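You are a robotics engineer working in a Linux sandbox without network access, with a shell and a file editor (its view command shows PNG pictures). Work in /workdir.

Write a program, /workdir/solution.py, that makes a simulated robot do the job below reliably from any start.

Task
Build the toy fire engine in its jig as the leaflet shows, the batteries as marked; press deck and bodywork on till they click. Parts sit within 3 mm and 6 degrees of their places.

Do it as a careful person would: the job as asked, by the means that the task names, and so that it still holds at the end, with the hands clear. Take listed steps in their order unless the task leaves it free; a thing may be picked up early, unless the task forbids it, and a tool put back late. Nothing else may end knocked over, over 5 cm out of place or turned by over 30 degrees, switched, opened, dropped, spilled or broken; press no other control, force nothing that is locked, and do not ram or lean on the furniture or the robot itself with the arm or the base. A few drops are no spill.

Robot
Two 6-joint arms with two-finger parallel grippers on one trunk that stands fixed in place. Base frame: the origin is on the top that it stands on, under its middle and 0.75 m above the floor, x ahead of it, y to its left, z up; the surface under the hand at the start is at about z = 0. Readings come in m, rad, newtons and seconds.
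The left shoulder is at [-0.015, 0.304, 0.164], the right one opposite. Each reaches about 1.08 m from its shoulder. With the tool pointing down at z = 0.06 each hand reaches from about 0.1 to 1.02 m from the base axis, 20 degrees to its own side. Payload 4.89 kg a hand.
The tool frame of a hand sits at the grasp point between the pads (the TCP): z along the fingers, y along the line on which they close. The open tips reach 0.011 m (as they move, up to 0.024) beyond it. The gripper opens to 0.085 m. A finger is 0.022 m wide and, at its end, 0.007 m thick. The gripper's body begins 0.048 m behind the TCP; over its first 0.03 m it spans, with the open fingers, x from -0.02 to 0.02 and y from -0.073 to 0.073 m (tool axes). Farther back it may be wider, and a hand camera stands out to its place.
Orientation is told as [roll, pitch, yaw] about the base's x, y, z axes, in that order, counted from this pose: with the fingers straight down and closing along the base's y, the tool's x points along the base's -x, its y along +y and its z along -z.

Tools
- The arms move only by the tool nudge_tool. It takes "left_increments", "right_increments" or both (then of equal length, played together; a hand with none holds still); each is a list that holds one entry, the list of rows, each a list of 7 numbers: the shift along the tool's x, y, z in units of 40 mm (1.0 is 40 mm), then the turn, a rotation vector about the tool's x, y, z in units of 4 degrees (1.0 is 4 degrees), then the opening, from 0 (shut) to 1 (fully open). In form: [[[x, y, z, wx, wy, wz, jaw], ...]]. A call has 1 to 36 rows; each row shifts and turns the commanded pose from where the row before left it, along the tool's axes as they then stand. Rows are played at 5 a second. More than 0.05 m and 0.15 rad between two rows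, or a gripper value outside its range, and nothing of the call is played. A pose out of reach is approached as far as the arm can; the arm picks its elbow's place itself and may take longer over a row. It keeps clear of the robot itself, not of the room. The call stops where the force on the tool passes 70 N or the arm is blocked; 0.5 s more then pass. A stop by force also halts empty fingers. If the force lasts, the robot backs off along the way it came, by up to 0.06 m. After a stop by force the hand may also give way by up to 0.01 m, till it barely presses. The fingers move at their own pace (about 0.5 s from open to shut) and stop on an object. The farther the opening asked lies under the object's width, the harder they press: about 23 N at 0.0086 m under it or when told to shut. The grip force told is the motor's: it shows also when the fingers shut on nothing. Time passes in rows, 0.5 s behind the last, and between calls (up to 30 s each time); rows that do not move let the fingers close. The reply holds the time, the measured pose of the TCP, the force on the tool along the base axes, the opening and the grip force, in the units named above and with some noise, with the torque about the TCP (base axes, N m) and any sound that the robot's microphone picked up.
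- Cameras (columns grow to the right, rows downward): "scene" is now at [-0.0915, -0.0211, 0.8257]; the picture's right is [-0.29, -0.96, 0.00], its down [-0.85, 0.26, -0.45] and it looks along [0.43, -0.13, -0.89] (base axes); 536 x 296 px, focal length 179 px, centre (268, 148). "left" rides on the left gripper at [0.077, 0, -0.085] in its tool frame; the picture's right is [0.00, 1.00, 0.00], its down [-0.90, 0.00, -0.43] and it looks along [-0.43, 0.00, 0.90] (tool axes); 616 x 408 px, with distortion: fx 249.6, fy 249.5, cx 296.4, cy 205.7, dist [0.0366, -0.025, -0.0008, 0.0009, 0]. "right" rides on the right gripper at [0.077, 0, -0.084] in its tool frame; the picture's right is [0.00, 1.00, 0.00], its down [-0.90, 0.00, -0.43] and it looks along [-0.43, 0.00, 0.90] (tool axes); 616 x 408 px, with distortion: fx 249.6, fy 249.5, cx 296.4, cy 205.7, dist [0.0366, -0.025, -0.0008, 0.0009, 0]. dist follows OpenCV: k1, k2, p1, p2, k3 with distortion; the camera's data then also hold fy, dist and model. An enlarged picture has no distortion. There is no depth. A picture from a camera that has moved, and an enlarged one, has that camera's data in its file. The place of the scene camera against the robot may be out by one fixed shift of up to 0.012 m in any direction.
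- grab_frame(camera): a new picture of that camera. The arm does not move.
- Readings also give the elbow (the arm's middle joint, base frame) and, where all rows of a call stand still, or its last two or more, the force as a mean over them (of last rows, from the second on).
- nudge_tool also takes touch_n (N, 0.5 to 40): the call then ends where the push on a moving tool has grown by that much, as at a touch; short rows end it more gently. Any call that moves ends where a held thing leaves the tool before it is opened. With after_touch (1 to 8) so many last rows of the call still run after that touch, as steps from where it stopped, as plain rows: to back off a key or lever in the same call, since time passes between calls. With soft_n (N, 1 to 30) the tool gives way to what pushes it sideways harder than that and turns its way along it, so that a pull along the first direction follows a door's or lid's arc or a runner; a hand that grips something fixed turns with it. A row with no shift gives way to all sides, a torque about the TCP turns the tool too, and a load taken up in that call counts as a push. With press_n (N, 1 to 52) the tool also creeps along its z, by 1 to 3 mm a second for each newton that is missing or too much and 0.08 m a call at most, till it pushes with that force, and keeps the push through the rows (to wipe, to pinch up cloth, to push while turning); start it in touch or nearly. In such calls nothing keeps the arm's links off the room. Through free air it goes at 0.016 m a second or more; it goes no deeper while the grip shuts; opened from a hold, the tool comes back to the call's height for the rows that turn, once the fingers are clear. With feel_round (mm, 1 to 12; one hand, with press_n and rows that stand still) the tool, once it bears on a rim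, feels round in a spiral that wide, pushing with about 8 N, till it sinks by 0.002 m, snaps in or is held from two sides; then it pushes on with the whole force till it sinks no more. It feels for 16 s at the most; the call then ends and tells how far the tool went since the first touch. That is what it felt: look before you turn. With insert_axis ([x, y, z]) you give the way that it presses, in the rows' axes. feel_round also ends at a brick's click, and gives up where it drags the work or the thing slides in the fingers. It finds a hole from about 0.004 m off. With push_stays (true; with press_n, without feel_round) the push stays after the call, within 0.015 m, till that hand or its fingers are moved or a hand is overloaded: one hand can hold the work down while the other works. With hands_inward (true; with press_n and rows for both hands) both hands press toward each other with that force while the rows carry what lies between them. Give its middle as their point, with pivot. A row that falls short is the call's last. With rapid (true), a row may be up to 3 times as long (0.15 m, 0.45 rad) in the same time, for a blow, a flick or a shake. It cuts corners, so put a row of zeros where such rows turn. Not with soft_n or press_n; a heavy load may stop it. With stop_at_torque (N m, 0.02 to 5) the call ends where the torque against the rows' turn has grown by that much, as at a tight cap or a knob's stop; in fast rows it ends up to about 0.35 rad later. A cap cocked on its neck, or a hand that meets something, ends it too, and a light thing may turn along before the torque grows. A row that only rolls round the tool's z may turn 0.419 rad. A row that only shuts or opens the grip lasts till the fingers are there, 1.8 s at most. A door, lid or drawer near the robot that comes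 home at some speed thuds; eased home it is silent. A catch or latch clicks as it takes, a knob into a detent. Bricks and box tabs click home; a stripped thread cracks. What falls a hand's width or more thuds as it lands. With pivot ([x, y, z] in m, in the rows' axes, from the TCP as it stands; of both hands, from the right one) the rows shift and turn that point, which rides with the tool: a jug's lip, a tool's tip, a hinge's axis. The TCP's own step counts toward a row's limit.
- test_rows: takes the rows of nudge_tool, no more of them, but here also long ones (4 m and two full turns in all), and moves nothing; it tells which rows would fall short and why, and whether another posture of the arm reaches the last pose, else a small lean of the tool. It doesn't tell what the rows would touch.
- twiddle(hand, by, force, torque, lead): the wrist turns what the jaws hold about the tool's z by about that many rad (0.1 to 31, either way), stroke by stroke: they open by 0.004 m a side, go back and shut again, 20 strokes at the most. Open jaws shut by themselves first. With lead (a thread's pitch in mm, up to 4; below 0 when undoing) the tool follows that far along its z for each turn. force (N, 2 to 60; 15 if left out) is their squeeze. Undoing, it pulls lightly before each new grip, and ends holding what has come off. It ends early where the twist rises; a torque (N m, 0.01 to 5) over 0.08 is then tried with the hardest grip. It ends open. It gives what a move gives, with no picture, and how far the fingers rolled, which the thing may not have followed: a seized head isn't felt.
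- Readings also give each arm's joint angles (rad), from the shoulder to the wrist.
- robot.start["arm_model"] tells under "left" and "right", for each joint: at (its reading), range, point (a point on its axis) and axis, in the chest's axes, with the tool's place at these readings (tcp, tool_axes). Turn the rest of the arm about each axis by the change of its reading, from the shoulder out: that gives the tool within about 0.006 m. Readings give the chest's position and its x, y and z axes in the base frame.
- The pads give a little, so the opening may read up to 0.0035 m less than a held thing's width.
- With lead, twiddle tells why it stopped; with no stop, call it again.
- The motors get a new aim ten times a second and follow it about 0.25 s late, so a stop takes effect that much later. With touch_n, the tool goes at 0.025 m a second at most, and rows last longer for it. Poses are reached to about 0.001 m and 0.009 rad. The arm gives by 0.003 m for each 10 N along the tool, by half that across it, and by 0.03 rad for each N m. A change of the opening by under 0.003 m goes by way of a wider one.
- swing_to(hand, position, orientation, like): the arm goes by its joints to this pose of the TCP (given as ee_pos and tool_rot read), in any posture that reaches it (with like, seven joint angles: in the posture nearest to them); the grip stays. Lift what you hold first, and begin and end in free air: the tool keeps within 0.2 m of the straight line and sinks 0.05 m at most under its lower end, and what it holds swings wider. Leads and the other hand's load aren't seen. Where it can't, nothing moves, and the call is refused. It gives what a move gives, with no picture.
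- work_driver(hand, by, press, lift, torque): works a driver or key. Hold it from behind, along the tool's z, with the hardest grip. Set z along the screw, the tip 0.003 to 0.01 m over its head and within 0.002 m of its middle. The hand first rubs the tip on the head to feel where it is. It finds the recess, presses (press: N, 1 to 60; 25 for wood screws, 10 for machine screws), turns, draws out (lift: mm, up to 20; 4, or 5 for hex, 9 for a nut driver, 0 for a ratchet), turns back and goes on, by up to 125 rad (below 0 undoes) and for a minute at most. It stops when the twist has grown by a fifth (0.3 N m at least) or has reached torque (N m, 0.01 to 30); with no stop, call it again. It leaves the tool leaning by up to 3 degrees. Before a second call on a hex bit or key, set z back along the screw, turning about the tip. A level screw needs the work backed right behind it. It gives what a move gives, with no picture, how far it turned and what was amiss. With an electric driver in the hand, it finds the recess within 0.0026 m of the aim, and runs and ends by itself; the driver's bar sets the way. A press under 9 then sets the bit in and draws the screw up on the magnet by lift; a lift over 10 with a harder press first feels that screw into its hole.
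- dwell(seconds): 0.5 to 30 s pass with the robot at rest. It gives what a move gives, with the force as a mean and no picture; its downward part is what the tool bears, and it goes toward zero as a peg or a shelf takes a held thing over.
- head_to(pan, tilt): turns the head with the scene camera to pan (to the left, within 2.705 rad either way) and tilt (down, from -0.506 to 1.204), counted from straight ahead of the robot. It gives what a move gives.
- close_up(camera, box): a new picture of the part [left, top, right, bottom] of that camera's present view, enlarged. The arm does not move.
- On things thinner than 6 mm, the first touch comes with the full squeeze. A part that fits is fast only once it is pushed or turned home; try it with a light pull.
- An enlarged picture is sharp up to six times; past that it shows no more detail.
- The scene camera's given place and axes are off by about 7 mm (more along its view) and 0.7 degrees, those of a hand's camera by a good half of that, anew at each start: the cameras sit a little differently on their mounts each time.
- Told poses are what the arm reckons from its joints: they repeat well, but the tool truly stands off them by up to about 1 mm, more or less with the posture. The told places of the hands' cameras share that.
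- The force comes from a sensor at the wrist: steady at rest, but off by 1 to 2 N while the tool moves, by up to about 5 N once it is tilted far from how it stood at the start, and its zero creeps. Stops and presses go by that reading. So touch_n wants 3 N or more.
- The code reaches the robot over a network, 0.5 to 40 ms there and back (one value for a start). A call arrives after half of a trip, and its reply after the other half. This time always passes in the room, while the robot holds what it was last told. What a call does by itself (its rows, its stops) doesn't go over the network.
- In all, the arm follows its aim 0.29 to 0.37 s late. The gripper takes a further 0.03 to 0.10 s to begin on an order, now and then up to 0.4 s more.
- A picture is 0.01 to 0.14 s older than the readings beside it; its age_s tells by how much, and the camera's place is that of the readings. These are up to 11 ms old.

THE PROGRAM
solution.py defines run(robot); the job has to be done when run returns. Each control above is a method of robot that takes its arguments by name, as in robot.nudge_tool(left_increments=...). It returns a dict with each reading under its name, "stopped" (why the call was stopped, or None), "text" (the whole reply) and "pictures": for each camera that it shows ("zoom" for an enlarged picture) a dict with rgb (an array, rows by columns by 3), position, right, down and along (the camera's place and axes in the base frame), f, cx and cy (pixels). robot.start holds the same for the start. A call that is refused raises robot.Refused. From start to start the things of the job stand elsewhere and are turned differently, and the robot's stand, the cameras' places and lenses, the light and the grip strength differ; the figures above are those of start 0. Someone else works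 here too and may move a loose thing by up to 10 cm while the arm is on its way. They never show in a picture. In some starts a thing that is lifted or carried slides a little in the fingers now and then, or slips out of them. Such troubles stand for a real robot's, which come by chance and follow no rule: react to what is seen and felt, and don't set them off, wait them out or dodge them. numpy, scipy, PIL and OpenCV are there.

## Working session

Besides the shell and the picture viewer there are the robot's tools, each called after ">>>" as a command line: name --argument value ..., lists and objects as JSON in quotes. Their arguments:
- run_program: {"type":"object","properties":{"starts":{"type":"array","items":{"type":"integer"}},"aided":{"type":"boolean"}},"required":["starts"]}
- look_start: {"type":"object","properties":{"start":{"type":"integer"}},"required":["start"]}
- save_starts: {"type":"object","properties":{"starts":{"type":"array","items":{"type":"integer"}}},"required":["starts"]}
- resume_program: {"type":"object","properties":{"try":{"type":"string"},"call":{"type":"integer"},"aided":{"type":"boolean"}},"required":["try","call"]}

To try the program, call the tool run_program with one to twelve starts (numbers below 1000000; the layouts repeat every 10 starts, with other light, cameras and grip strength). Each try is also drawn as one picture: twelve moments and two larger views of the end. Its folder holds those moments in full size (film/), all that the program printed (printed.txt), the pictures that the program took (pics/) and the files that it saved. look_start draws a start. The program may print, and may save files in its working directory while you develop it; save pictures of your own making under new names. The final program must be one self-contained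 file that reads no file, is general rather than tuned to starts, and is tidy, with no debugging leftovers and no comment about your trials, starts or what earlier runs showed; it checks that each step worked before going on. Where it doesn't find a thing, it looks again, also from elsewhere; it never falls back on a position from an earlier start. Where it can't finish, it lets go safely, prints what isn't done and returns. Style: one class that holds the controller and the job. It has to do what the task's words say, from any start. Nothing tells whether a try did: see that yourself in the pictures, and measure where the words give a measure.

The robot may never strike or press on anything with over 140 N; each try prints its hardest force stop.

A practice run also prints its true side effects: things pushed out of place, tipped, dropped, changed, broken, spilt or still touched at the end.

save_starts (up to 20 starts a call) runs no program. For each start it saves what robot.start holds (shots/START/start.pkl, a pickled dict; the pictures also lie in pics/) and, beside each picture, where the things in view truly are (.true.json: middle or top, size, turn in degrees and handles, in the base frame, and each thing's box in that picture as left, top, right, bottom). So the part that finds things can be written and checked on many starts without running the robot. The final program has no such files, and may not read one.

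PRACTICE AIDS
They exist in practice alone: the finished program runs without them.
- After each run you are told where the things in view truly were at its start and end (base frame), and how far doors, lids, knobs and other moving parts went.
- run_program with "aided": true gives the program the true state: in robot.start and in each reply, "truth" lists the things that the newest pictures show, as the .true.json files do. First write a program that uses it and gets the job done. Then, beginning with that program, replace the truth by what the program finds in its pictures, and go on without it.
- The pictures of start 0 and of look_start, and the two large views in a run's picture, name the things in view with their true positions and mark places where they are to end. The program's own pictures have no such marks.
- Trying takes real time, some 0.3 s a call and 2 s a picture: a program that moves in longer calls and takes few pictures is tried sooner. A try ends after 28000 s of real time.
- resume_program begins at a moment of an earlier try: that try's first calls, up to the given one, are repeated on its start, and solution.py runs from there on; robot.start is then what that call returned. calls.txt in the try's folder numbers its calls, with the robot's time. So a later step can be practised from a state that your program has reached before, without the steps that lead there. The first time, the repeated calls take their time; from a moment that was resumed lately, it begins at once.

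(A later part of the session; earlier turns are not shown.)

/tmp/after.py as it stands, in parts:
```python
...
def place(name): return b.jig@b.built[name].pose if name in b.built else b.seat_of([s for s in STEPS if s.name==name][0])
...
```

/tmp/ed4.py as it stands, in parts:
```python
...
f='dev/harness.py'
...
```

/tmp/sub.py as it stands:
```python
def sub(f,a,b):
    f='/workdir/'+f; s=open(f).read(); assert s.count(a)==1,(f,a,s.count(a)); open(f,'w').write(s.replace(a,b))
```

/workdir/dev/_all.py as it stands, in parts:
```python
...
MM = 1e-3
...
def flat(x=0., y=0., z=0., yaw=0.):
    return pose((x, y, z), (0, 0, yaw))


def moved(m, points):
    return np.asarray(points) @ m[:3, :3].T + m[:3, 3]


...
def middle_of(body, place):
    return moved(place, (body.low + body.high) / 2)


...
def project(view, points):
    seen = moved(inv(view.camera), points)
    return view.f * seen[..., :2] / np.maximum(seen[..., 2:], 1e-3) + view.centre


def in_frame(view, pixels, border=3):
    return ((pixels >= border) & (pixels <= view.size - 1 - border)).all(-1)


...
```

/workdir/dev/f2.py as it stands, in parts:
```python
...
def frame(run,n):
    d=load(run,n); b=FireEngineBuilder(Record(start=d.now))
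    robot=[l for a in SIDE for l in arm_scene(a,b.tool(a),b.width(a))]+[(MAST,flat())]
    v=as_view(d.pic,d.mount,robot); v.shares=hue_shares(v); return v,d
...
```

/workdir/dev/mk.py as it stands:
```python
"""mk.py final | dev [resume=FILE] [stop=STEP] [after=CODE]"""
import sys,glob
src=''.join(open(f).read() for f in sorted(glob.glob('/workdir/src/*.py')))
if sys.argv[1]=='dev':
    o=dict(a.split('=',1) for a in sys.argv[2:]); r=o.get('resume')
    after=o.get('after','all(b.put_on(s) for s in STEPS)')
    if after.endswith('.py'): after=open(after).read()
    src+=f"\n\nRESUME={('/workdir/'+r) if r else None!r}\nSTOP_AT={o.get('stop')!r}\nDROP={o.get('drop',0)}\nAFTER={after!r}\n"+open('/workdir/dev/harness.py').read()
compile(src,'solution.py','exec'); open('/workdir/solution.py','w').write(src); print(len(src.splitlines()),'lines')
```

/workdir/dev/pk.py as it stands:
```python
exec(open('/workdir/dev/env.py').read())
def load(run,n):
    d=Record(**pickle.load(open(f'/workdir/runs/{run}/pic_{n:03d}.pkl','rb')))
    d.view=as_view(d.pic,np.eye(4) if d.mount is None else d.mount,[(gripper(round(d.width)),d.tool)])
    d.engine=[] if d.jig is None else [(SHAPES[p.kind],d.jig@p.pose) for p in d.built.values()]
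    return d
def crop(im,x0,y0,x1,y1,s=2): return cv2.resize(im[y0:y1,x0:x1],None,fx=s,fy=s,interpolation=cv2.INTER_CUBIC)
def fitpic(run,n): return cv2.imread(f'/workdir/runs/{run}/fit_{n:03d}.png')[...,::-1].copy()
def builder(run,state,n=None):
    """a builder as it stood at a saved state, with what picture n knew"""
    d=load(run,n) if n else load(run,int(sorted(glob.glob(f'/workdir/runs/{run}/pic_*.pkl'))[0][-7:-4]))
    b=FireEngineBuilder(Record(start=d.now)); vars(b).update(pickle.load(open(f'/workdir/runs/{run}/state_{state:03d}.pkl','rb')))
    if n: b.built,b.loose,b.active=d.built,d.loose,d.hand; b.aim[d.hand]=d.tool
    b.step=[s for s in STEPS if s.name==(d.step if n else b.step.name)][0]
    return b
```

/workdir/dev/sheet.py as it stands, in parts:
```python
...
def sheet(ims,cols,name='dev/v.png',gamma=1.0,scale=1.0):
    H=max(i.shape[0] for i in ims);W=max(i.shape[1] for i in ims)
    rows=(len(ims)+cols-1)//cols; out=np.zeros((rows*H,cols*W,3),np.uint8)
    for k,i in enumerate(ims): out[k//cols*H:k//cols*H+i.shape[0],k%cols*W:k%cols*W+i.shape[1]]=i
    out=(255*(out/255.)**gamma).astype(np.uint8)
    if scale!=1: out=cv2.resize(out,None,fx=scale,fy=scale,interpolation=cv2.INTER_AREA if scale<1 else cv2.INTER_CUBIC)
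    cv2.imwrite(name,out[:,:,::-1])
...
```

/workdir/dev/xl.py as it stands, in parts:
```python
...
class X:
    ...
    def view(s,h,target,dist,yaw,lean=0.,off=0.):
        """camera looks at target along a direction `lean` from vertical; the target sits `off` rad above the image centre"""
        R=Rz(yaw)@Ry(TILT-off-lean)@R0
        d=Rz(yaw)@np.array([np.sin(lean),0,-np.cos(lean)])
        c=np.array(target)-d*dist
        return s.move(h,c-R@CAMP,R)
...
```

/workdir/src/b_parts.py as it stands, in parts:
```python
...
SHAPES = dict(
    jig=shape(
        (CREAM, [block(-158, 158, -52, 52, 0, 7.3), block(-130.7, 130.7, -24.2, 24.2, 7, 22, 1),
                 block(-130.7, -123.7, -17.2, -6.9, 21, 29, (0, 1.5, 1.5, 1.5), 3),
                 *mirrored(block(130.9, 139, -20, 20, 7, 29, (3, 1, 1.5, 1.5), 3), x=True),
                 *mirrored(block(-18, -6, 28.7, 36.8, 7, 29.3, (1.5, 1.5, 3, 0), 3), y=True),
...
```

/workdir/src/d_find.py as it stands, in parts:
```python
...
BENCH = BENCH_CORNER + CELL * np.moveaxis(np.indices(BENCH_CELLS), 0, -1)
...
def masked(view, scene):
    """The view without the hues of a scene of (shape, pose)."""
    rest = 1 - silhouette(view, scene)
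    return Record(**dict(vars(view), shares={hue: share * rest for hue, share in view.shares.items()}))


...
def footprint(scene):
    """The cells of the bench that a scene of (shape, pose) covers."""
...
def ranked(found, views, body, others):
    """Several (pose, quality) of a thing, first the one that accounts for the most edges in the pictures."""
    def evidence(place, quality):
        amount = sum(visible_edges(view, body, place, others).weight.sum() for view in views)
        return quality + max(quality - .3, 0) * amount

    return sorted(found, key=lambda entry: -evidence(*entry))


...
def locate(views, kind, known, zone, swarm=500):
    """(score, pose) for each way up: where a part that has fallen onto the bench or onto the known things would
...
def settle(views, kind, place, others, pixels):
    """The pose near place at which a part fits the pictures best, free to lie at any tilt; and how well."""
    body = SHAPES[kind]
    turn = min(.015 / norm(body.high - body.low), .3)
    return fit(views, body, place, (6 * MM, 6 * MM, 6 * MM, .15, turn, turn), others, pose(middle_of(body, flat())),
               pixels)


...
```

View /workdir/dev/v.png

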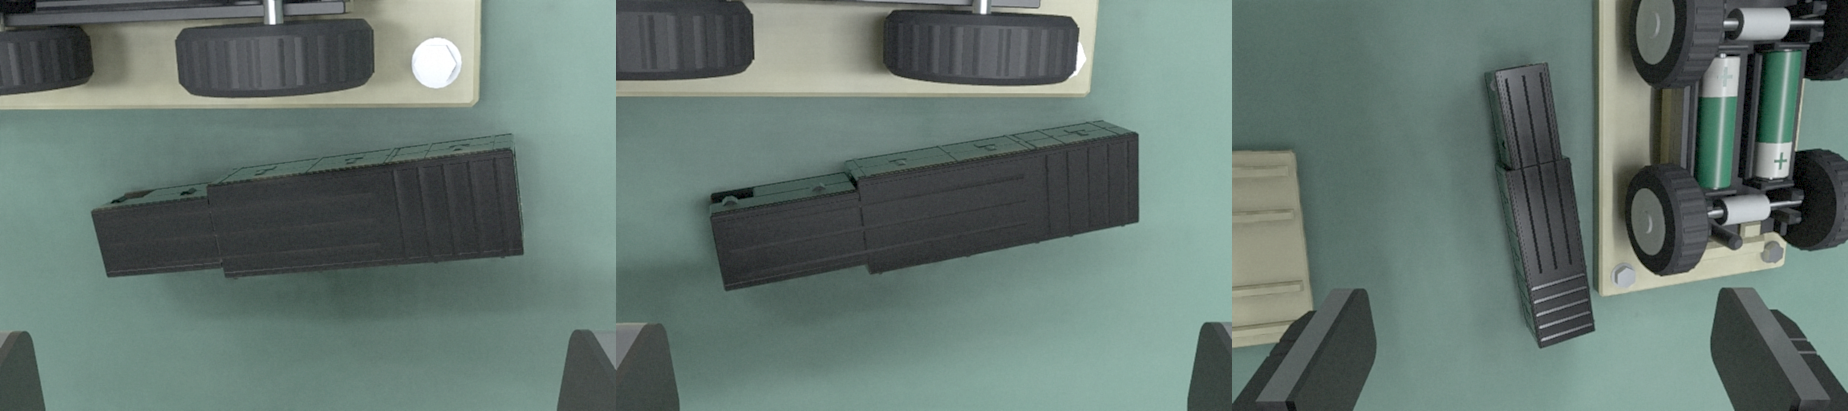

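```bash
cd /workdir; export OMP_NUM_THREADS=1 OPENBLAS_NUM_THREADS=1; cat > /tmp/e4.py <<'EOF'
from sub import sub
sub('src/d_find.py','''    """Several (pose, quality) of a thing, first the one that accounts for the most edges in the pictures."""
''','''    """Several (pose, quality) of a thing, first the one that accounts for the most edges in the pictures; in
    doubt, an upright one."""
''')
sub('src/d_find.py',"return quality + max(quality - .3, 0) * amount","return quality + max(quality - .3, 0) * amount * (1.2 if place[2, 2] > .8 else 1)")
EOF
PYTHONPATH=/tmp python /tmp/e4.py; python dev/f2.py runs/014_start6/search_*.pkl runs/014_start1/search_[45]*.pkl runs/019_start115/search*; python dev/mk.py dev drop=0.4
```

```text
014_start6/search_182.pkl gearbox 4 q 0.52 err [-1.  0. -1.] tilt 7 true 0 yaw -82 -82.0 5s
014_start1/search_403.pkl turntable 6 q 0.59 err [ 1. -0. -0.] tilt 150 true 150 yaw 158 -30.0 15s
014_start1/search_439.pkl turntable 6 q 0.60 err [ 1. -0.  0.] tilt 150 true 150 yaw 158 -30.0 15s
014_start1/search_562.pkl turntable 6 q 0.59 err [ 0.  0. -0.] tilt 150 true 150 yaw 157 -31.0 16s
014_start1/search_598.pkl turntable 6 q 0.58 err [ 0. -0.  0.] tilt 150 true 150 yaw 157 -31.0 17s
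019_start115/search_273.pkl gearbox 2 q 0.48 err [-1.  0. -1.] tilt 4 true 4 yaw -90 -90.0 6s
019_start115/search_419.pkl tank 5 q 0.66 err [-1.  1. -0.] tilt 0 true 0 yaw -111 -111.0 7s
1985 lines
```

>>> run_program --starts '[120,122,124,127]' --aided true

```text
start 120: the program ran to its end; ended at 696 s after 503 calls; force stops 0; side effects: none; picture: runs/023_start120/film.png
truly, at the start (base frame, m): chassis middle [0.155, 0.008, 0.015], turned 69.0 degrees; wheel axle middle [0.243, 0.228, 0.022], turned -3.0 degrees; wheel axle middle [0.35, 0.201, 0.022], turned -94.0 degrees; wheel axle middle [0.387, -0.299, 0.022], turned 50.0 degrees; drive gearbox middle [0.09, -0.241, 0.011], turned -31.0 degrees; penlight battery middle [0.447, -0.113, 0.012], turned 1.0 degrees; penlight battery middle [0.449, -0.159, 0.012], turned 1.0 degrees; bench seat middle [0.425, -0.448, 0.017], turned 2.0 degrees; hose reel middle [0.466, -0.288, 0.01], turned -73.0 degrees; hose reel middle [0.283, -0.052, 0.01], turned 94.0 degrees; deck middle [0.154, -0.565, 0.018], turned -4.0 degrees; cab middle [0.395, -0.755, 0.029], turned 7.0 degrees; light bar middle [0.515, -0.542, 0.008], turned -149.0 degrees; tank body middle [0.365, -0.592, 0.029], turned 88.0 degrees; turntable middle [0.456, -0.381, 0.012], turned -90.0 degrees; ladder middle [0.45, -0.59, 0.006], turned -98.0 degrees
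truly, at the end (base frame, m): wheel axle middle [0.275, -0.381, 0.034], turned -90.0 degrees; wheel axle middle [0.275, -0.166, 0.034], turned -90.0 degrees; wheel axle middle [0.275, -0.238, 0.034], turned 90.0 degrees; penlight battery middle [0.29, -0.203, 0.033], turned -90.0 degrees; penlight battery middle [0.262, -0.202, 0.033], turned 90.0 degrees; bench seat middle [0.425, -0.448, 0.017], turned 2.0 degrees; hose reel middle [0.289, -0.169, 0.062], turned -72.0 degrees; hose reel middle [0.417, -0.098, 0.013], turned 179.0 degrees; deck middle [0.275, -0.283, 0.049], turned -90.0 degrees; cab middle [0.395, -0.755, 0.029], turned 7.0 degrees; light bar middle [0.515, -0.542, 0.008], turned -149.0 degrees; tank body middle [0.365, -0.592, 0.029], turned 88.0 degrees; turntable middle [0.456, -0.381, 0.012], turned -90.0 degrees; ladder middle [0.45, -0.59, 0.006], turned -98.0 degrees; carton of ladders middle [0.65, -0.72, 0.055], turned -92.0 degrees; leaflet middle [0.617, -0.271, 0.133], turned -88.0 degrees
slid chassis 59 [0.3, -0.2, 0.0] [0.0, 0.0, -0.0]
DROP rear axle 9/13 call 80
found axle 90 (385.4,-187.4,0.0 y90.7) up [0.0, 0.0, 1.0] err [-0.0, 0.0, 0.0] yaw 91.0 tilt 61
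slid rear axle 110 [-0.3, -0.1, -6.6] [-0.4, -0.0, 0.2]
found battery 210 (476.1,-157.3,4.7 y0.9) up [-0.17, 0.0, 0.98] err [-0.0, 0.0, -1.0] yaw 1.0 tilt 46
carry failed battery 220 ng left the tool; the commanded pose is 
slid gearbox 270 [1.6, -0.0, -6.9] [0.0, -2.9, -0.3]
DROP left reel 10/12 call 316
NOT found reel 326 [([0.466, -0.288, 0.01], 0), ([0.417, -0.098, 0.013], 90)]
NOT found reel 350 [([0.466, -0.288, 0.01], 0), ([0.417, -0.098, 0.013], 90)]
survey 381
NOT found reel 408 [([0.289, -0.169, 0.062], 0), ([0.417, -0.098, 0.013], 90)]
NOT found reel 432 [([0.289, -0.169, 0.062], 0), ([0.417, -0.098, 0.013], 90)]
pick failed reel 441
survey 441
NOT found reel 468 [([0.289, -0.169, 0.062], 0), ([0.417, -0.098, 0.013], 90)]
NOT found reel 492 [([0.289, -0.169, 0.062], 0), ([0.417, -0.098, 0.013], 90)]
pick failed reel 501
Not put on: right reel, seat, tank, cab, turntable, lightbar, ladder
calls 503 t 696.3 wall 691

start 122: the program ran to its end; ended at 852 s after 620 calls; force stops 0; side effects: none; picture: runs/023_start122/film.png
truly, at the start (base frame, m): chassis middle [0.112, -0.178, 0.015], turned 42.0 degrees; wheel axle middle [0.372, -0.437, 0.022], turned -143.0 degrees; wheel axle middle [0.486, -0.217, 0.022], turned -164.0 degrees; drive gearbox middle [0.419, -0.566, 0.011], turned 105.0 degrees; penlight battery middle [0.468, -0.415, 0.012], turned -8.0 degrees; penlight battery middle [0.462, -0.461, 0.012], turned -8.0 degrees; bench seat middle [0.483, -0.734, 0.017], turned 84.0 degrees; hose reel middle [0.454, -0.314, 0.01], turned -12.0 degrees; hose reel middle [0.487, -0.838, 0.01], turned 109.0 degrees; deck middle [0.107, -0.958, 0.018], turned 85.0 degrees; cab middle [0.352, -0.983, 0.029], turned -103.0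 degrees; light bar middle [0.489, -0.621, 0.008], turned 113.0 degrees; tank body middle [0.274, -0.823, 0.029], turned -123.0 degrees; turntable middle [0.353, -0.685, 0.012], turned 16.0 degrees; ladder middle [0.414, -0.833, 0.006], turned -97.0 degrees; leaflet middle [0.629, -0.58, 0.133], turned -90.0 degrees
truly, at the end (base frame, m): chassis middle [0.275, -0.58, 0.037], turned -90.0 degrees; wheel axle middle [0.276, -0.538, 0.034], turned 90.0 degrees; wheel axle middle [0.275, -0.68, 0.034], turned 90.0 degrees; wheel axle middle [0.275, -0.466, 0.034], turned 90.0 degrees; drive gearbox middle [0.276, -0.61, 0.037], turned -90.0 degrees; penlight battery middle [0.29, -0.503, 0.033], turned -90.0 degrees; penlight battery middle [0.262, -0.503, 0.033], turned 90.0 degrees; bench seat middle [0.275, -0.668, 0.076], turned -90.0 degrees; hose reel middle [0.29, -0.469, 0.062], turned -44.0 degrees; hose reel middle [0.261, -0.469, 0.062], turned -171.0 degrees; deck middle [0.275, -0.583, 0.049], turned -90.0 degrees; cab middle [0.275, -0.679, 0.081], turned -90.0 degrees; light bar middle [0.275, -0.692, 0.112], turned 90.0 degrees; tank body middle [0.275, -0.573, 0.081], turned -90.0 degrees; turntable middle [0.275, -0.523, 0.108], turned -90.0 degrees; ladder middle [0.275, -0.591, 0.116], turned -90.0 degrees
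DROP front axle 14/20 call 111
found axle 121 (248.6,-619.2,15.3 y90.1) up [-0.0, -0.36, 0.93] err [0.0, -1.0, -1.0] yaw 144.0 tilt 104
slid front axle 141 [1.3, 0.5, 0.0] [-0.0, -0.0, 0.0]
DROP left battery 16/18 call 165
found battery 175 (288.7,-500.9,27.2 y-89.2) up [-0.01, 0.0, 1.0] err [0.0, -1.0, -1.0] yaw -90.0 tilt 14
DROP gearbox 15/34 call 222
found gearbox 232 (368.7,-583.6,5.0 y41.6) up [-0.07, 0.05, 1.0] err [0.0, -1.0, -1.0] yaw 42.0 tilt 5
found deck 283 (121.1,-965.1,0.0 y106.6) up [0.0, 0.0, 1.0] err [-1.0, -1.0, 0.0] yaw 106.0 tilt 0
carry failed deck 292 ng left the tool; the commanded pose is 
slid left reel 327 [-0.5, 0.0, -2.6] [-0.0, -0.1, 0.0]
DROP right reel 6/18 call 348
found reel 358 (494.3,-826.6,0.1 y90.1) up [-0.0, -0.0, 1.0] err [-0.0, -1.0, 0.0] yaw 103.0 tilt 0
slid right reel 378 [-0.2, 0.3, 0.0] [0.0, 0.0, -0.0]
slid seat 400 [-0.1, -0.1, -2.7] [-0.0, 0.1, -0.0]
DROP tank 7/17 call 421
found tank 431 (281.0,-812.3,0.0 y-124.7) up [-0.0, -0.0, 1.0] err [-1.0, -2.0, -0.0] yaw -125.0 tilt 0
DROP turntable 16/23 call 496
found turntable 506 (292.0,-564.3,96.5 y-51.1) up [-0.0, 0.01, 1.0] err [0.0, -2.0, -0.0] yaw -51.0 tilt 0
595 heard: snap, pop | stopped in row 16 (right hand): the force on the tool changed by as muc
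pressed ladder True 1 -> 1 596
pressed ladder True 1 -> 1 604
pressed lightbar True 1 -> 1 612
pressed turntable True 1 -> 0 618
The fire engine is built.
calls 620 t 851.9 wall 889

start 124: the program ran to its end; ended at 864 s after 584 calls; force stops 0; side effects: none; picture: runs/023_start124/film.png
truly, at the start (base frame, m): chassis middle [0.179, 0.112, 0.015], turned 78.0 degrees; wheel axle middle [0.259, 0.176, 0.022], turned -12.0 degrees; wheel axle middle [0.453, 0.227, 0.022], turned -55.0 degrees; wheel axle middle [0.374, -0.092, 0.022], turned 177.0 degrees; drive gearbox middle [0.16, -0.119, 0.011], turned 85.0 degrees; penlight battery middle [0.46, -0.107, 0.012], turned -6.0 degrees; penlight battery middle [0.455, -0.153, 0.012], turned -6.0 degrees; bench seat middle [0.468, -0.616, 0.017], turned 167.0 degrees; hose reel middle [0.21, -0.262, 0.01], turned -176.0 degrees; hose reel middle [0.46, 0.018, 0.01], turned 165.0 degrees; deck middle [0.354, -0.63, 0.018], turned -84.0 degrees; cab middle [0.413, -0.356, 0.029], turned 37.0 degrees; light bar middle [0.384, -0.273, 0.008], turned -99.0 degrees; tank body middle [0.086, -0.622, 0.029], turned 111.0 degrees; turntable middle [0.446, -0.713, 0.012], turned -110.0 degrees; ladder middle [0.488, -0.383, 0.006], turned -90.0 degrees
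truly, at the end (base frame, m): chassis middle [0.274, -0.281, 0.037], turned -90.0 degrees; wheel axle middle [0.274, -0.239, 0.034], turned -90.0 degrees; wheel axle middle [0.274, -0.167, 0.034], turned -90.0 degrees; wheel axle middle [0.275, -0.381, 0.034], turned 90.0 degrees; bench seat middle [0.468, -0.616, 0.017], turned 167.0 degrees; hose reel middle [0.289, -0.17, 0.062], turned -175.0 degrees; hose reel middle [0.418, -0.089, 0.013], turned 134.0 degrees; deck middle [0.274, -0.284, 0.049], turned -90.0 degrees; cab middle [0.413, -0.356, 0.029], turned 37.0 degrees; light bar middle [0.384, -0.273, 0.008], turned -99.0 degrees; tank body middle [0.086, -0.622, 0.029], turned 111.0 degrees; turntable middle [0.446, -0.713, 0.012], turned -110.0 degrees; ladder middle [0.456, -0.487, 0.006], turned -90.0 degrees; carton of ladders middle [0.65, -0.72, 0.055], turned -92.0 degrees; leaflet middle [0.63, -0.27, 0.133], turned -89.0 degrees
pick failed ladder 38
DROP rear axle 16/17 call 85
found axle 95 (381.1,-151.3,0.0 y-174.4) up [0.0, -0.0, 1.0] err [-0.0, 0.0, 0.0] yaw -174.0 tilt 47
put back axle 115
put back axle 130
found axle 146 (273.8,-166.5,12.7 y-89.8) up [-0.0, -0.0, 1.0] err [0.0, -0.0, -0.0] yaw -90.0 tilt 33
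pick failed axle 155
DROP gearbox 20/31 call 264
found gearbox 274 (199.7,-314.5,37.4 y-179.2) up [0.32, -0.03, -0.95] err [-0.0, 0.0, 1.0] yaw 0.0 tilt 162
pick failed gearbox 299
relay gearbox fallen True 299
pick failed gearbox 299
relay gearbox fallen True 299
pick failed gearbox 299
relay gearbox fallen True 299
found gearbox 323 (153.5,-151.5,0.0 y60.0) up [-0.0, -0.0, 1.0] err [-1.0, -0.0, 0.0] yaw 60.0 tilt 0
relay gearbox fallen True 332
DROP left reel 10/14 call 387
NOT found reel 397 [([0.21, -0.262, 0.01], 0), ([0.418, -0.089, 0.013], 90)]
NOT found reel 421 [([0.21, -0.262, 0.01], 0), ([0.418, -0.089, 0.013], 90)]
survey 445
NOT found reel 489 [([0.289, -0.17, 0.062], 0), ([0.418, -0.089, 0.013], 90)]
NOT found reel 514 [([0.289, -0.17, 0.062], 0), ([0.418, -0.089, 0.013], 90)]
pick failed reel 514
survey 514
NOT found reel 557 [([0.289, -0.17, 0.062], 0), ([0.418, -0.089, 0.013], 90)]
NOT found reel 582 [([0.289, -0.17, 0.062], 0), ([0.418, -0.089, 0.013], 90)]
pick failed reel 582
Not put on: right reel, seat, tank, cab, turntable, lightbar, ladder
calls 584 t 863.9 wall 831

start 127: the program ran to its end; ended at 1298 s after 830 calls; force stops 0; side effects: none; picture: runs/023_start127/film.png
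truly, at the start (base frame, m): chassis middle [0.136, -0.215, 0.015], turned -11.0 degrees; wheel axle middle [0.201, -0.012, 0.022], turned 58.0 degrees; wheel axle middle [0.438, -0.011, 0.022], turned -118.0 degrees; wheel axle middle [0.349, -0.255, 0.024], turned -5.0 degrees; drive gearbox middle [0.478, -0.157, 0.011], turned 119.0 degrees; penlight battery middle [0.43, -0.41, 0.012], turned 24.0 degrees; penlight battery middle [0.449, -0.452, 0.012], turned 24.0 degrees; bench seat middle [0.205, -0.525, 0.017], turned -10.0 degrees; hose reel middle [0.518, -0.729, 0.01], turned 25.0 degrees; hose reel middle [0.208, -0.703, 0.01], turned 167.0 degrees; deck middle [0.092, -0.666, 0.018], turned 103.0 degrees; cab middle [0.395, -0.604, 0.029], turned -176.0 degrees; light bar middle [0.414, -0.33, 0.008], turned -78.0 degrees; tank body middle [0.359, -0.746, 0.029], turned -61.0 degrees; turntable middle [0.46, -0.747, 0.012], turned 69.0 degrees; ladder middle [0.278, -0.912, 0.006], turned -22.0 degrees
truly, at the end (base frame, m): chassis middle [0.275, -0.481, 0.037], turned -90.0 degrees; wheel axle middle [0.273, -0.439, 0.034], turned 90.0 degrees; wheel axle middle [0.279, -0.58, 0.039], turned 79.0 degrees; wheel axle middle [0.273, -0.367, 0.034], turned 90.0 degrees; drive gearbox middle [0.275, -0.51, 0.037], turned -90.0 degrees; penlight battery middle [0.289, -0.403, 0.033], turned -89.0 degrees; penlight battery middle [0.261, -0.403, 0.033], turned 90.0 degrees; bench seat middle [0.432, -0.558, 0.017], turned -90.0 degrees; hose reel middle [0.518, -0.729, 0.01], turned 25.0 degrees; hose reel middle [0.208, -0.703, 0.01], turned 167.0 degrees; deck middle [0.358, -0.54, 0.039], turned -117.0 degrees; cab middle [0.432, -0.63, 0.029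], turned 180.0 degrees; light bar middle [0.432, -0.302, 0.008], turned -109.0 degrees; tank body middle [0.336, -0.774, 0.029], turned -60.0 degrees; turntable middle [0.46, -0.747, 0.012], turned 69.0 degrees; ladder middle [0.278, -0.912, 0.006], turned -22.0 degrees
DROP chassis 4/23 call 71
found chassis 81 (133.1,-216.0,0.0 y-9.8) up [-0.0, 0.0, 1.0] err [-0.0, -0.0, 0.0] yaw -10.0 tilt 0
slid chassis 101 [0.7, 0.4, -2.2] [0.0, -3.4, -0.5]
DROP middle axle 6/27 call 144
found axle 154 (150.5,-124.4,0.0 y-130.4) up [-0.0, 0.0, 1.0] err [1.0, 0.0, 0.0] yaw -130.0 tilt 111
DROP front axle 27/28 call 195
found axle 205 (276.5,-580.7,13.1 y90.4) up [-0.0, -0.0, 1.0] err [1.0, 1.0, -1.0] yaw 90.0 tilt 15
DROP left battery 15/22 call 233
found battery 243 (356.1,-370.0,0.0 y22.6) up [-0.0, -0.0, 1.0] err [-0.0, -0.0, -0.0] yaw 22.0 tilt 6
DROP right battery 2/17 call 284
found battery 294 (448.1,-452.2,5.5 y23.9) up [-0.01, -0.0, 1.0] err [-0.0, 0.0, -1.0] yaw 24.0 tilt 9
pick failed battery 343
found battery 357 (339.2,-375.6,0.0 y90.1) up [0.0, 0.0, 1.0] err [-0.0, 1.0, -0.0] yaw 90.0 tilt 160
pick failed battery 366
pick failed battery 369
DROP gearbox 18/36 call 419
found gearbox 429 (375.8,-374.7,16.5 y-99.4) up [-0.1, 0.99, -0.05] err [0.0, -0.0, 0.0] yaw 17.0 tilt 92
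found gearbox 461 (227.3,-147.9,12.8 y-91.7) up [-0.0, -1.0, 0.0] err [0.0, -1.0, 0.0] yaw -92.0 tilt 90
relay gearbox fallen True 470
found gearbox 495 (235.8,-149.7,12.8 y-88.3) up [-0.0, -1.0, 0.0] err [-0.0, -0.0, 0.0] yaw -91.0 tilt 90
relay gearbox fallen True 504
found gearbox 528 (284.9,-152.4,2.1 y-82.0) up [-0.01, 0.19, 0.98] err [-1.0, -0.0, -2.0] yaw -82.0 tilt 0
relay gearbox fallen True 537
carry failed gearbox 548 
carry failed gearbox 558 
set_in gearbox False 569 25
put back gearbox 594
DROP deck 26/33 call 631
NOT found deck 641 [([0.358, -0.54, 0.039], 46)]
NOT found deck 674 [([0.358, -0.54, 0.039], 46)]
survey 692
found deck 722 (347.9,-532.6,27.1 y-117.6) up [0.02, -0.71, 0.71] err [0.0, 1.0, -1.0] yaw -117.0 tilt 46
relay deck fallen False 731
pick failed seat 738
relay deck fallen False 738
pick failed seat 741
relay deck fallen False 741
relay seat  False 741
relay deck fallen False 754
relay deck fallen False 767
relay deck fallen False 780
survey 780
NOT found deck 810 [([0.358, -0.54, 0.039], 46)]
Not put on: deck, left reel, right reel, seat, tank, cab, turntable, lightbar, ladder
calls 830 t 1298.4 wall 1287
```

```bash
cd /workdir; export OMP_NUM_THREADS=1 OPENBLAS_NUM_THREADS=1; f(){ awk -v a=$2 -v b=$3 '{n=$1+0; if(n>0) cur=n; if(cur>=a && cur<=b) print}' $1/log.txt | cut -c1-200; echo ----; }; f runs/023_start120 314 352 | grep -v -E 'nudge|grab_frame'; cat > /tmp/t8.py <<'EOF'
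import sys; f=sys.argv[1]; sys.argv=['x']
exec(open('/workdir/dev/f2.py').read())
run=f.split('/')[-2]; S=Record(**pickle.load(open(f,'rb'))); print(S.views,S.close)
F=[frame(run,n) for n in S.views]; views=[v for v,_ in F]
kind=S.kind; body=SHAPES[kind]; known=[(SHAPES[k],m) for k,m in S.known]; jig=F[0][1].jig
zone=(BENCH[...,0]<.64)&(np.abs(BENCH[...,1]-jig[1,3])<.62)
tall=[(Record(solids=[s for s in S.fixed.solids if s.corners[:,2].max()>.1]),flat())]
mv=[masked(v,tall) for v in views]
for sc,p in locate(mv,kind,known,zone&~footprint(tall)):
    g,q=settle(mv,kind,p,known,(3,2,1)); print(round(sc,2),np.round(middle_of(body,p)/MM),np.round(p[2,:3],2),'->',round(q,2),np.round(middle_of(body,g)/MM),np.round(g[2,:3],2))
print(S.truth)
ims=[(255*(v.rgb/255.)**.7).astype(np.uint8) for v in views[:3]]+[(255*(load(run,n).view.rgb/255.)**.7).astype(np.uint8) for n in S.close[:3]]
sheet(ims,3,name='/workdir/dev/v.png')
EOF
python /tmp/t8.py runs/023_start120/search_326.pkl
```

```text
DROP left reel 10/12 call 316
  identify reel []
329 close_up right
332 close_up right
335 close_up right
NOT found reel 326 [([0.466, -0.288, 0.01], 0), ([0.417, -0.098, 0.013], 90)]
  identify reel ['(417.4,-94.8,0.0 y-0.0)']
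----
[320, 323, 326] [329, 332, 335]
-0.01 [ 413. -844.   10.] [0.   0.01 1.  ] -> 0.0 [ 413. -844.   10.] [0.   0.01 1.  ]
-0.01 [  72. -459.   10.] [ 0.  0. -1.] -> 0.0 [  72. -459.   10.] [ 0.  0. -1.]
-0.01 [532. 249.  13.] [-0.03  1.    0.01] -> 0.0 [532. 249.  13.] [-0.03  1.    0.01]
-0.01 [ -54. -543.   13.] [ 0.46 -0.88 -0.03] -> 0.0 [ -54. -543.   13.] [ 0.46 -0.88 -0.03]
-0.01 [ 633. -541.   13.] [-0.8   0.6   0.02] -> 0.0 [ 633. -541.   13.] [-0.8   0.6   0.02]
-0.01 [  24. -778.   13.] [1.  0.1 0. ] -> 0.0 [  24. -778.   13.] [1.  0.1 0. ]
[{'name': 'hose reel', 'centre': [0.466, -0.288, 0.01], 'size': [0.026, 0.026, 0.02], 'yaw': -73.0, 'tilt': 0, 'foot_top_z': [0.0, 0.02]}, {'name': 'hose reel', 'centre': [0.417, -0.098, 0.013], 'size': [0.026, 0.026, 0.02], 'yaw': 179.0, 'tilt': 90, 'foot_top_z': [-0.003, 0.029]}]
```

View /workdir/dev/v.png

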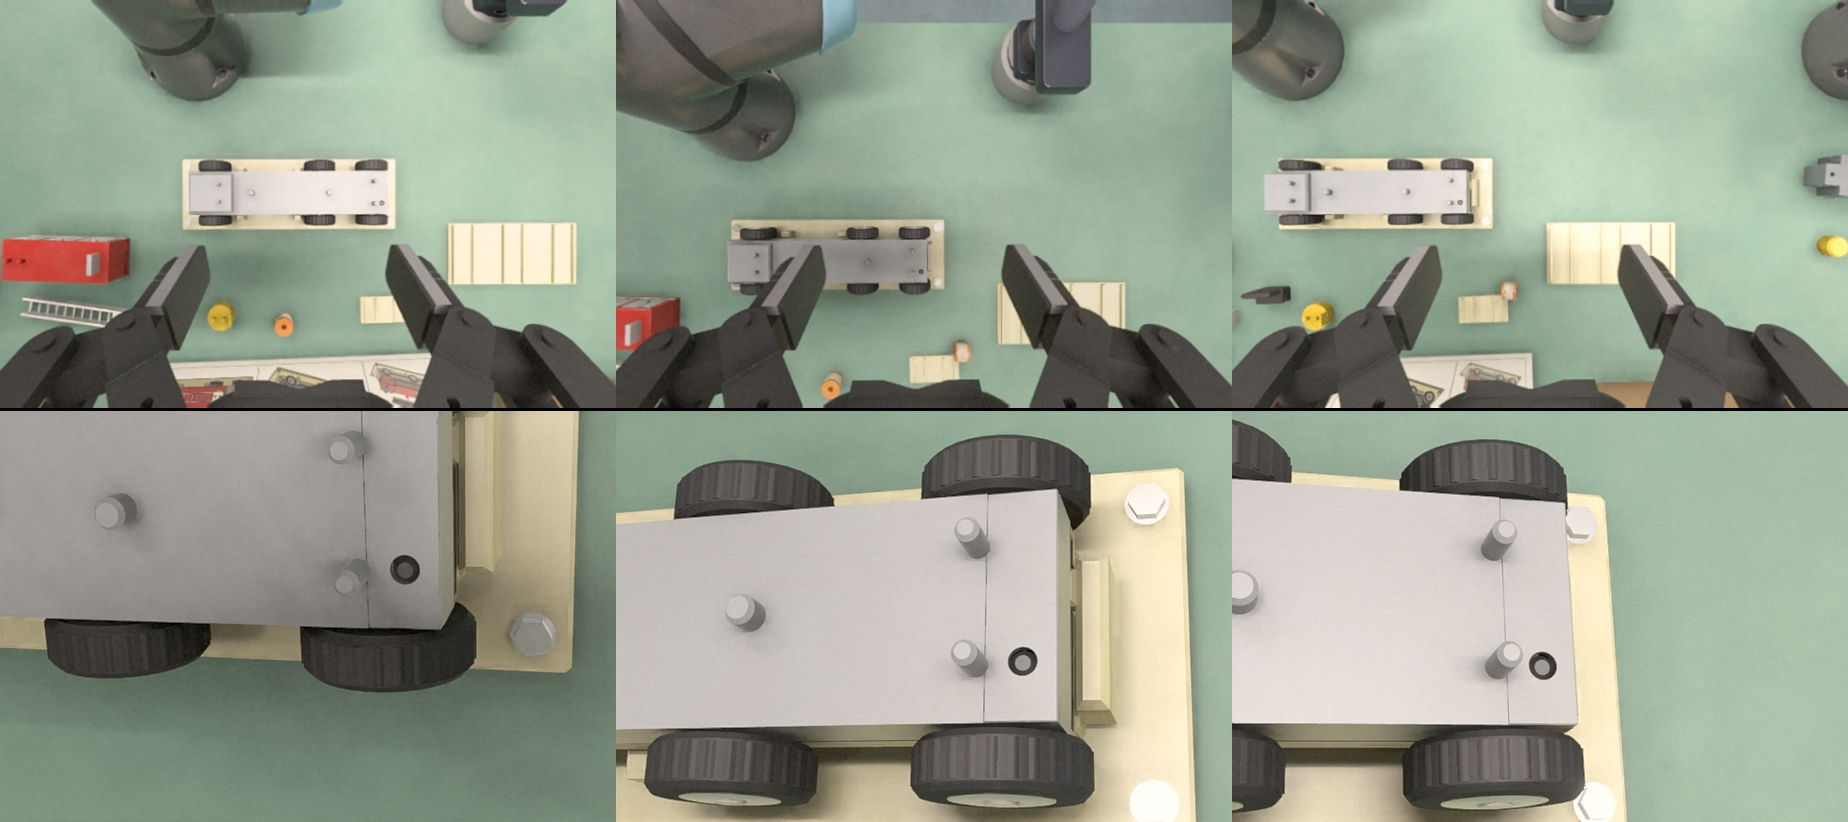

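```bash
cd /workdir; export OMP_NUM_THREADS=1 OPENBLAS_NUM_THREADS=1; cat >> /tmp/t8.py <<'EOF'
c=np.array(min(S.truth,key=lambda t:-t['tilt'])['centre'])
for v in views:
    u=np.round(project(v,c[None])[0]).astype(int)
    if in_frame(v,u[None],12)[0] and sum(v.shares.values())[u[1],u[0]]>.5:
        w=np.s_[u[1]-8:u[1]+9,u[0]-8:u[0]+9]; print(u,{h:round(float(s[w].sum())) for h,s in v.shares.items() if s[w].sum()>1})
close=[load(run,n).view for n in S.close]; print([np.round(moved(v.camera,(0,0,.2))/MM) for v in close])
ims=[(255*(v.rgb/255.)**.7).astype(np.uint8) for v in close[:6]]
sheet(ims,3,name='/workdir/dev/v.png')
EOF
python /tmp/t8.py runs/023_start120/search_350.pkl
```

```text
[320, 323, 326, 338, 341, 344, 347, 350] [353, 356, 359]
-0.01 [ -92. -570.   10.] [0.   0.01 1.  ] -> 0.0 [ -92. -570.   10.] [0.   0.01 1.  ]
-0.01 [-120. -633.   10.] [ 0.  0. -1.] -> 0.0 [-120. -633.   10.] [ 0.  0. -1.]
-0.01 [-109. -593.   13.] [-0.03  1.    0.01] -> 0.0 [-109. -593.   13.] [-0.03  1.    0.01]
-0.01 [-4. 21. 13.] [ 0.46 -0.89 -0.03] -> 0.0 [-4. 21. 13.] [ 0.46 -0.89 -0.03]
-0.01 [18. 21. 13.] [-0.8   0.6   0.02] -> 0.0 [18. 21. 13.] [-0.8   0.6   0.02]
-0.01 [-104. -469.   13.] [ 1.   0.1 -0. ] -> 0.0 [-104. -469.   13.] [ 1.   0.1 -0. ]
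[{'name': 'hose reel', 'centre': [0.466, -0.288, 0.01], 'size': [0.026, 0.026, 0.02], 'yaw': -73.0, 'tilt': 0, 'foot_top_z': [0.0, 0.02]}, {'name': 'hose reel', 'centre': [0.417, -0.098, 0.013], 'size': [0.026, 0.026, 0.02], 'yaw': 179.0, 'tilt': 90, 'foot_top_z': [-0.003, 0.029]}]
[345 352] {'dark': 2, 'pale': 23, 'cream': 140, 'brown': 84, 'orange': 40}
[277 290] {'mat': 4, 'dark': 16, 'pale': 19, 'cream': 131, 'brown': 109, 'orange': 10}
[528 251] {'mat': 19, 'dark': 2, 'pale': 40, 'cream': 104, 'brown': 29, 'orange': 95}
[265 252] {'mat': 41, 'dark': 10, 'pale': 23, 'cream': 157, 'brown': 39, 'orange': 19}
[133 252] {'mat': 25, 'dark': 3, 'pale': 18, 'cream': 113, 'brown': 45, 'orange': 86}
[array([420., -97.,  10.]), array([421., -95.,   9.]), array([418., -94.,   9.])]
```

View /workdir/dev/v.png

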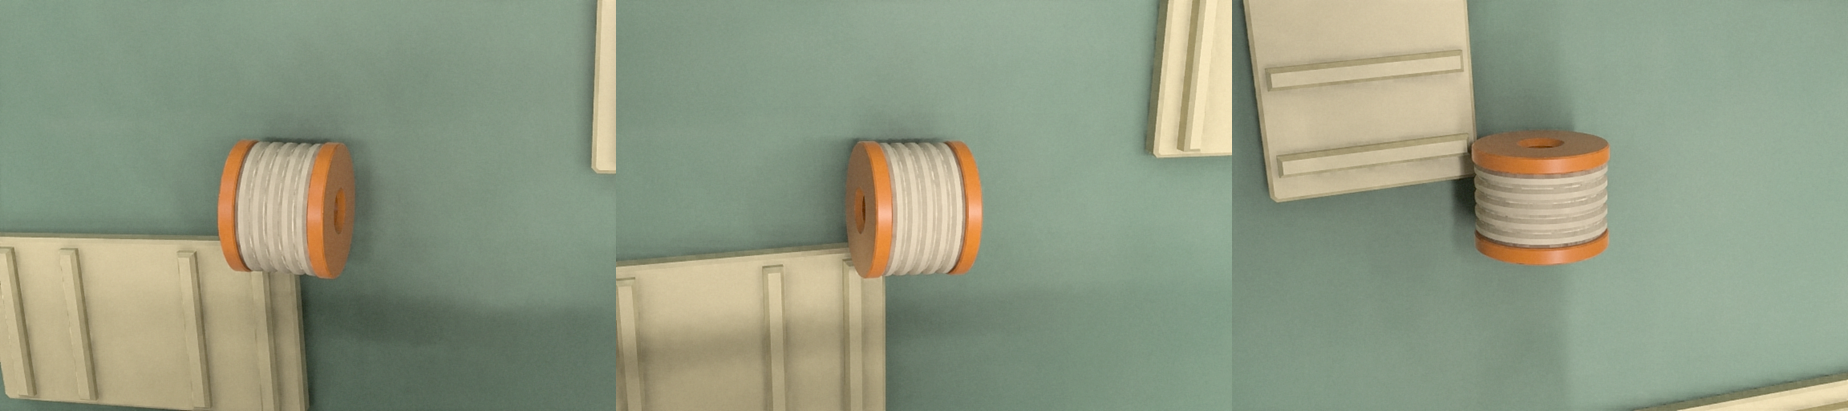

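```bash
cd /workdir; export OMP_NUM_THREADS=1 OPENBLAS_NUM_THREADS=1; python /tmp/t8.py runs/023_start127/search_641.pkl | cut -c1-200; cp dev/v.png dev/v1.png;  python /tmp/t8.py runs/023_start127/search_722.pkl | cut -c1-200; python - <<'EOF'
import cv2,numpy as np
a,b=cv2.imread('/workdir/dev/v1.png'),cv2.imread('/workdir/dev/v.png'); cv2.imwrite('/workdir/dev/v.png',np.vstack([a,b]))
EOF
```

```text
[635, 638, 641] [644, 647, 650, 653, 656, 659]
0.01 [ 446. -439.   24.] [ 0.02 -0.14  0.99] -> 0.06 [ 445. -439.   25.] [ 0.03 -0.1   0.99]
0.02 [ 466. -552.   17.] [-0.01 -0.03 -1.  ] -> 0.08 [ 465. -550.   16.] [-0.   -0.04 -1.  ]
0.11 [ 342. -539.   58.] [0.   1.   0.04] -> 0.08 [ 341. -538.   56.] [ 0.01  1.   -0.01]
0.27 [ 349. -544.   38.] [ 0.02 -0.98 -0.21] -> 0.11 [ 350. -544.   39.] [ 0.03 -0.96 -0.28]
0.03 [ 369. -511.  136.] [-0.96  0.27  0.09] -> 0.09 [ 367. -507.  134.] [-0.96  0.27  0.11]
0.05 [ 375. -518.  142.] [ 0.96 -0.25  0.15] -> 0.1 [ 372. -522.  143.] [ 0.95 -0.27  0.16]
[{'name': 'deck', 'centre': [0.358, -0.54, 0.039], 'size': [0.266, 0.056, 0.035], 'yaw': -117.0, 'tilt': 46, 'foot_top_z': [0.005, 0.073]}]
[350 243] {'dark': 46, 'pale': 241, 'cream': 1}
[277 309] {'mat': 1, 'dark': 64, 'pale': 223, 'cream': 1}
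[205 244] {'dark': 91, 'pale': 76}
[array([ 337., -536.,   58.]), array([ 338., -559.,   54.]), array([ 367., -555.,   54.]), array([ 327., -527.,  158.]), array([ 328., -500.,  160.]), array([ 300., -500.,  161.])]
[695, 698, 701, 704, 707, 710, 713, 716, 719, 722] [725, 728, 731]
0.13 [ 354. -528.   39.] [ 0.07 -0.17  0.98] -> 0.23 [ 357. -528.   31.] [ 0.01 -0.33  0.94]
0.24 [  118. -1193.    22.] [-0.07  0.11 -0.99] -> 0.0 [  118. -1193.    22.] [-0.07  0.11 -0.99]
0.28 [ 347. -543.   39.] [-0.    0.95 -0.31] -> 0.21 [ 347. -540.   30.] [ 0.01  0.7  -0.71]
0.3 [ 350. -540.   47.] [-0.01 -1.   -0.01] -> 0.08 [ 347. -537.   50.] [-0.   -1.   -0.02]
0.25 [  169. -1194.   114.] [-0.69 -0.58  0.44] -> 0.0 [  169. -1194.   114.] [-0.69 -0.58  0.44]
0.21 [  180. -1111.   128.] [ 0.84 -0.31  0.44] -> 0.0 [  180. -1110.   128.] [ 0.84 -0.32  0.44]
[{'name': 'deck', 'centre': [0.358, -0.54, 0.039], 'size': [0.266, 0.056, 0.035], 'yaw': -117.0, 'tilt': 46, 'foot_top_z': [0.005, 0.073]}]
[538 192] {'dark': 34, 'pale': 253, 'cream': 2}
[402 194] {'dark': 24, 'pale': 263, 'cream': 2}
[265 194] {'dark': 60, 'pale': 228}
[127 195] {'dark': 79, 'pale': 208, 'brown': 1}
[495 269] {'dark': 9, 'pale': 275, 'cream': 5}
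[357 270] {'dark': 78, 'pale': 210, 'cream': 1}
[ 82 270] {'mat': 4, 'dark': 64, 'pale': 202, 'cream': 1, 'brown': 12, 'red': 6}
[array([ 353., -516.,   70.]), array([ 337., -532.,   66.]), array([ 354., -548.,   64.])]
```

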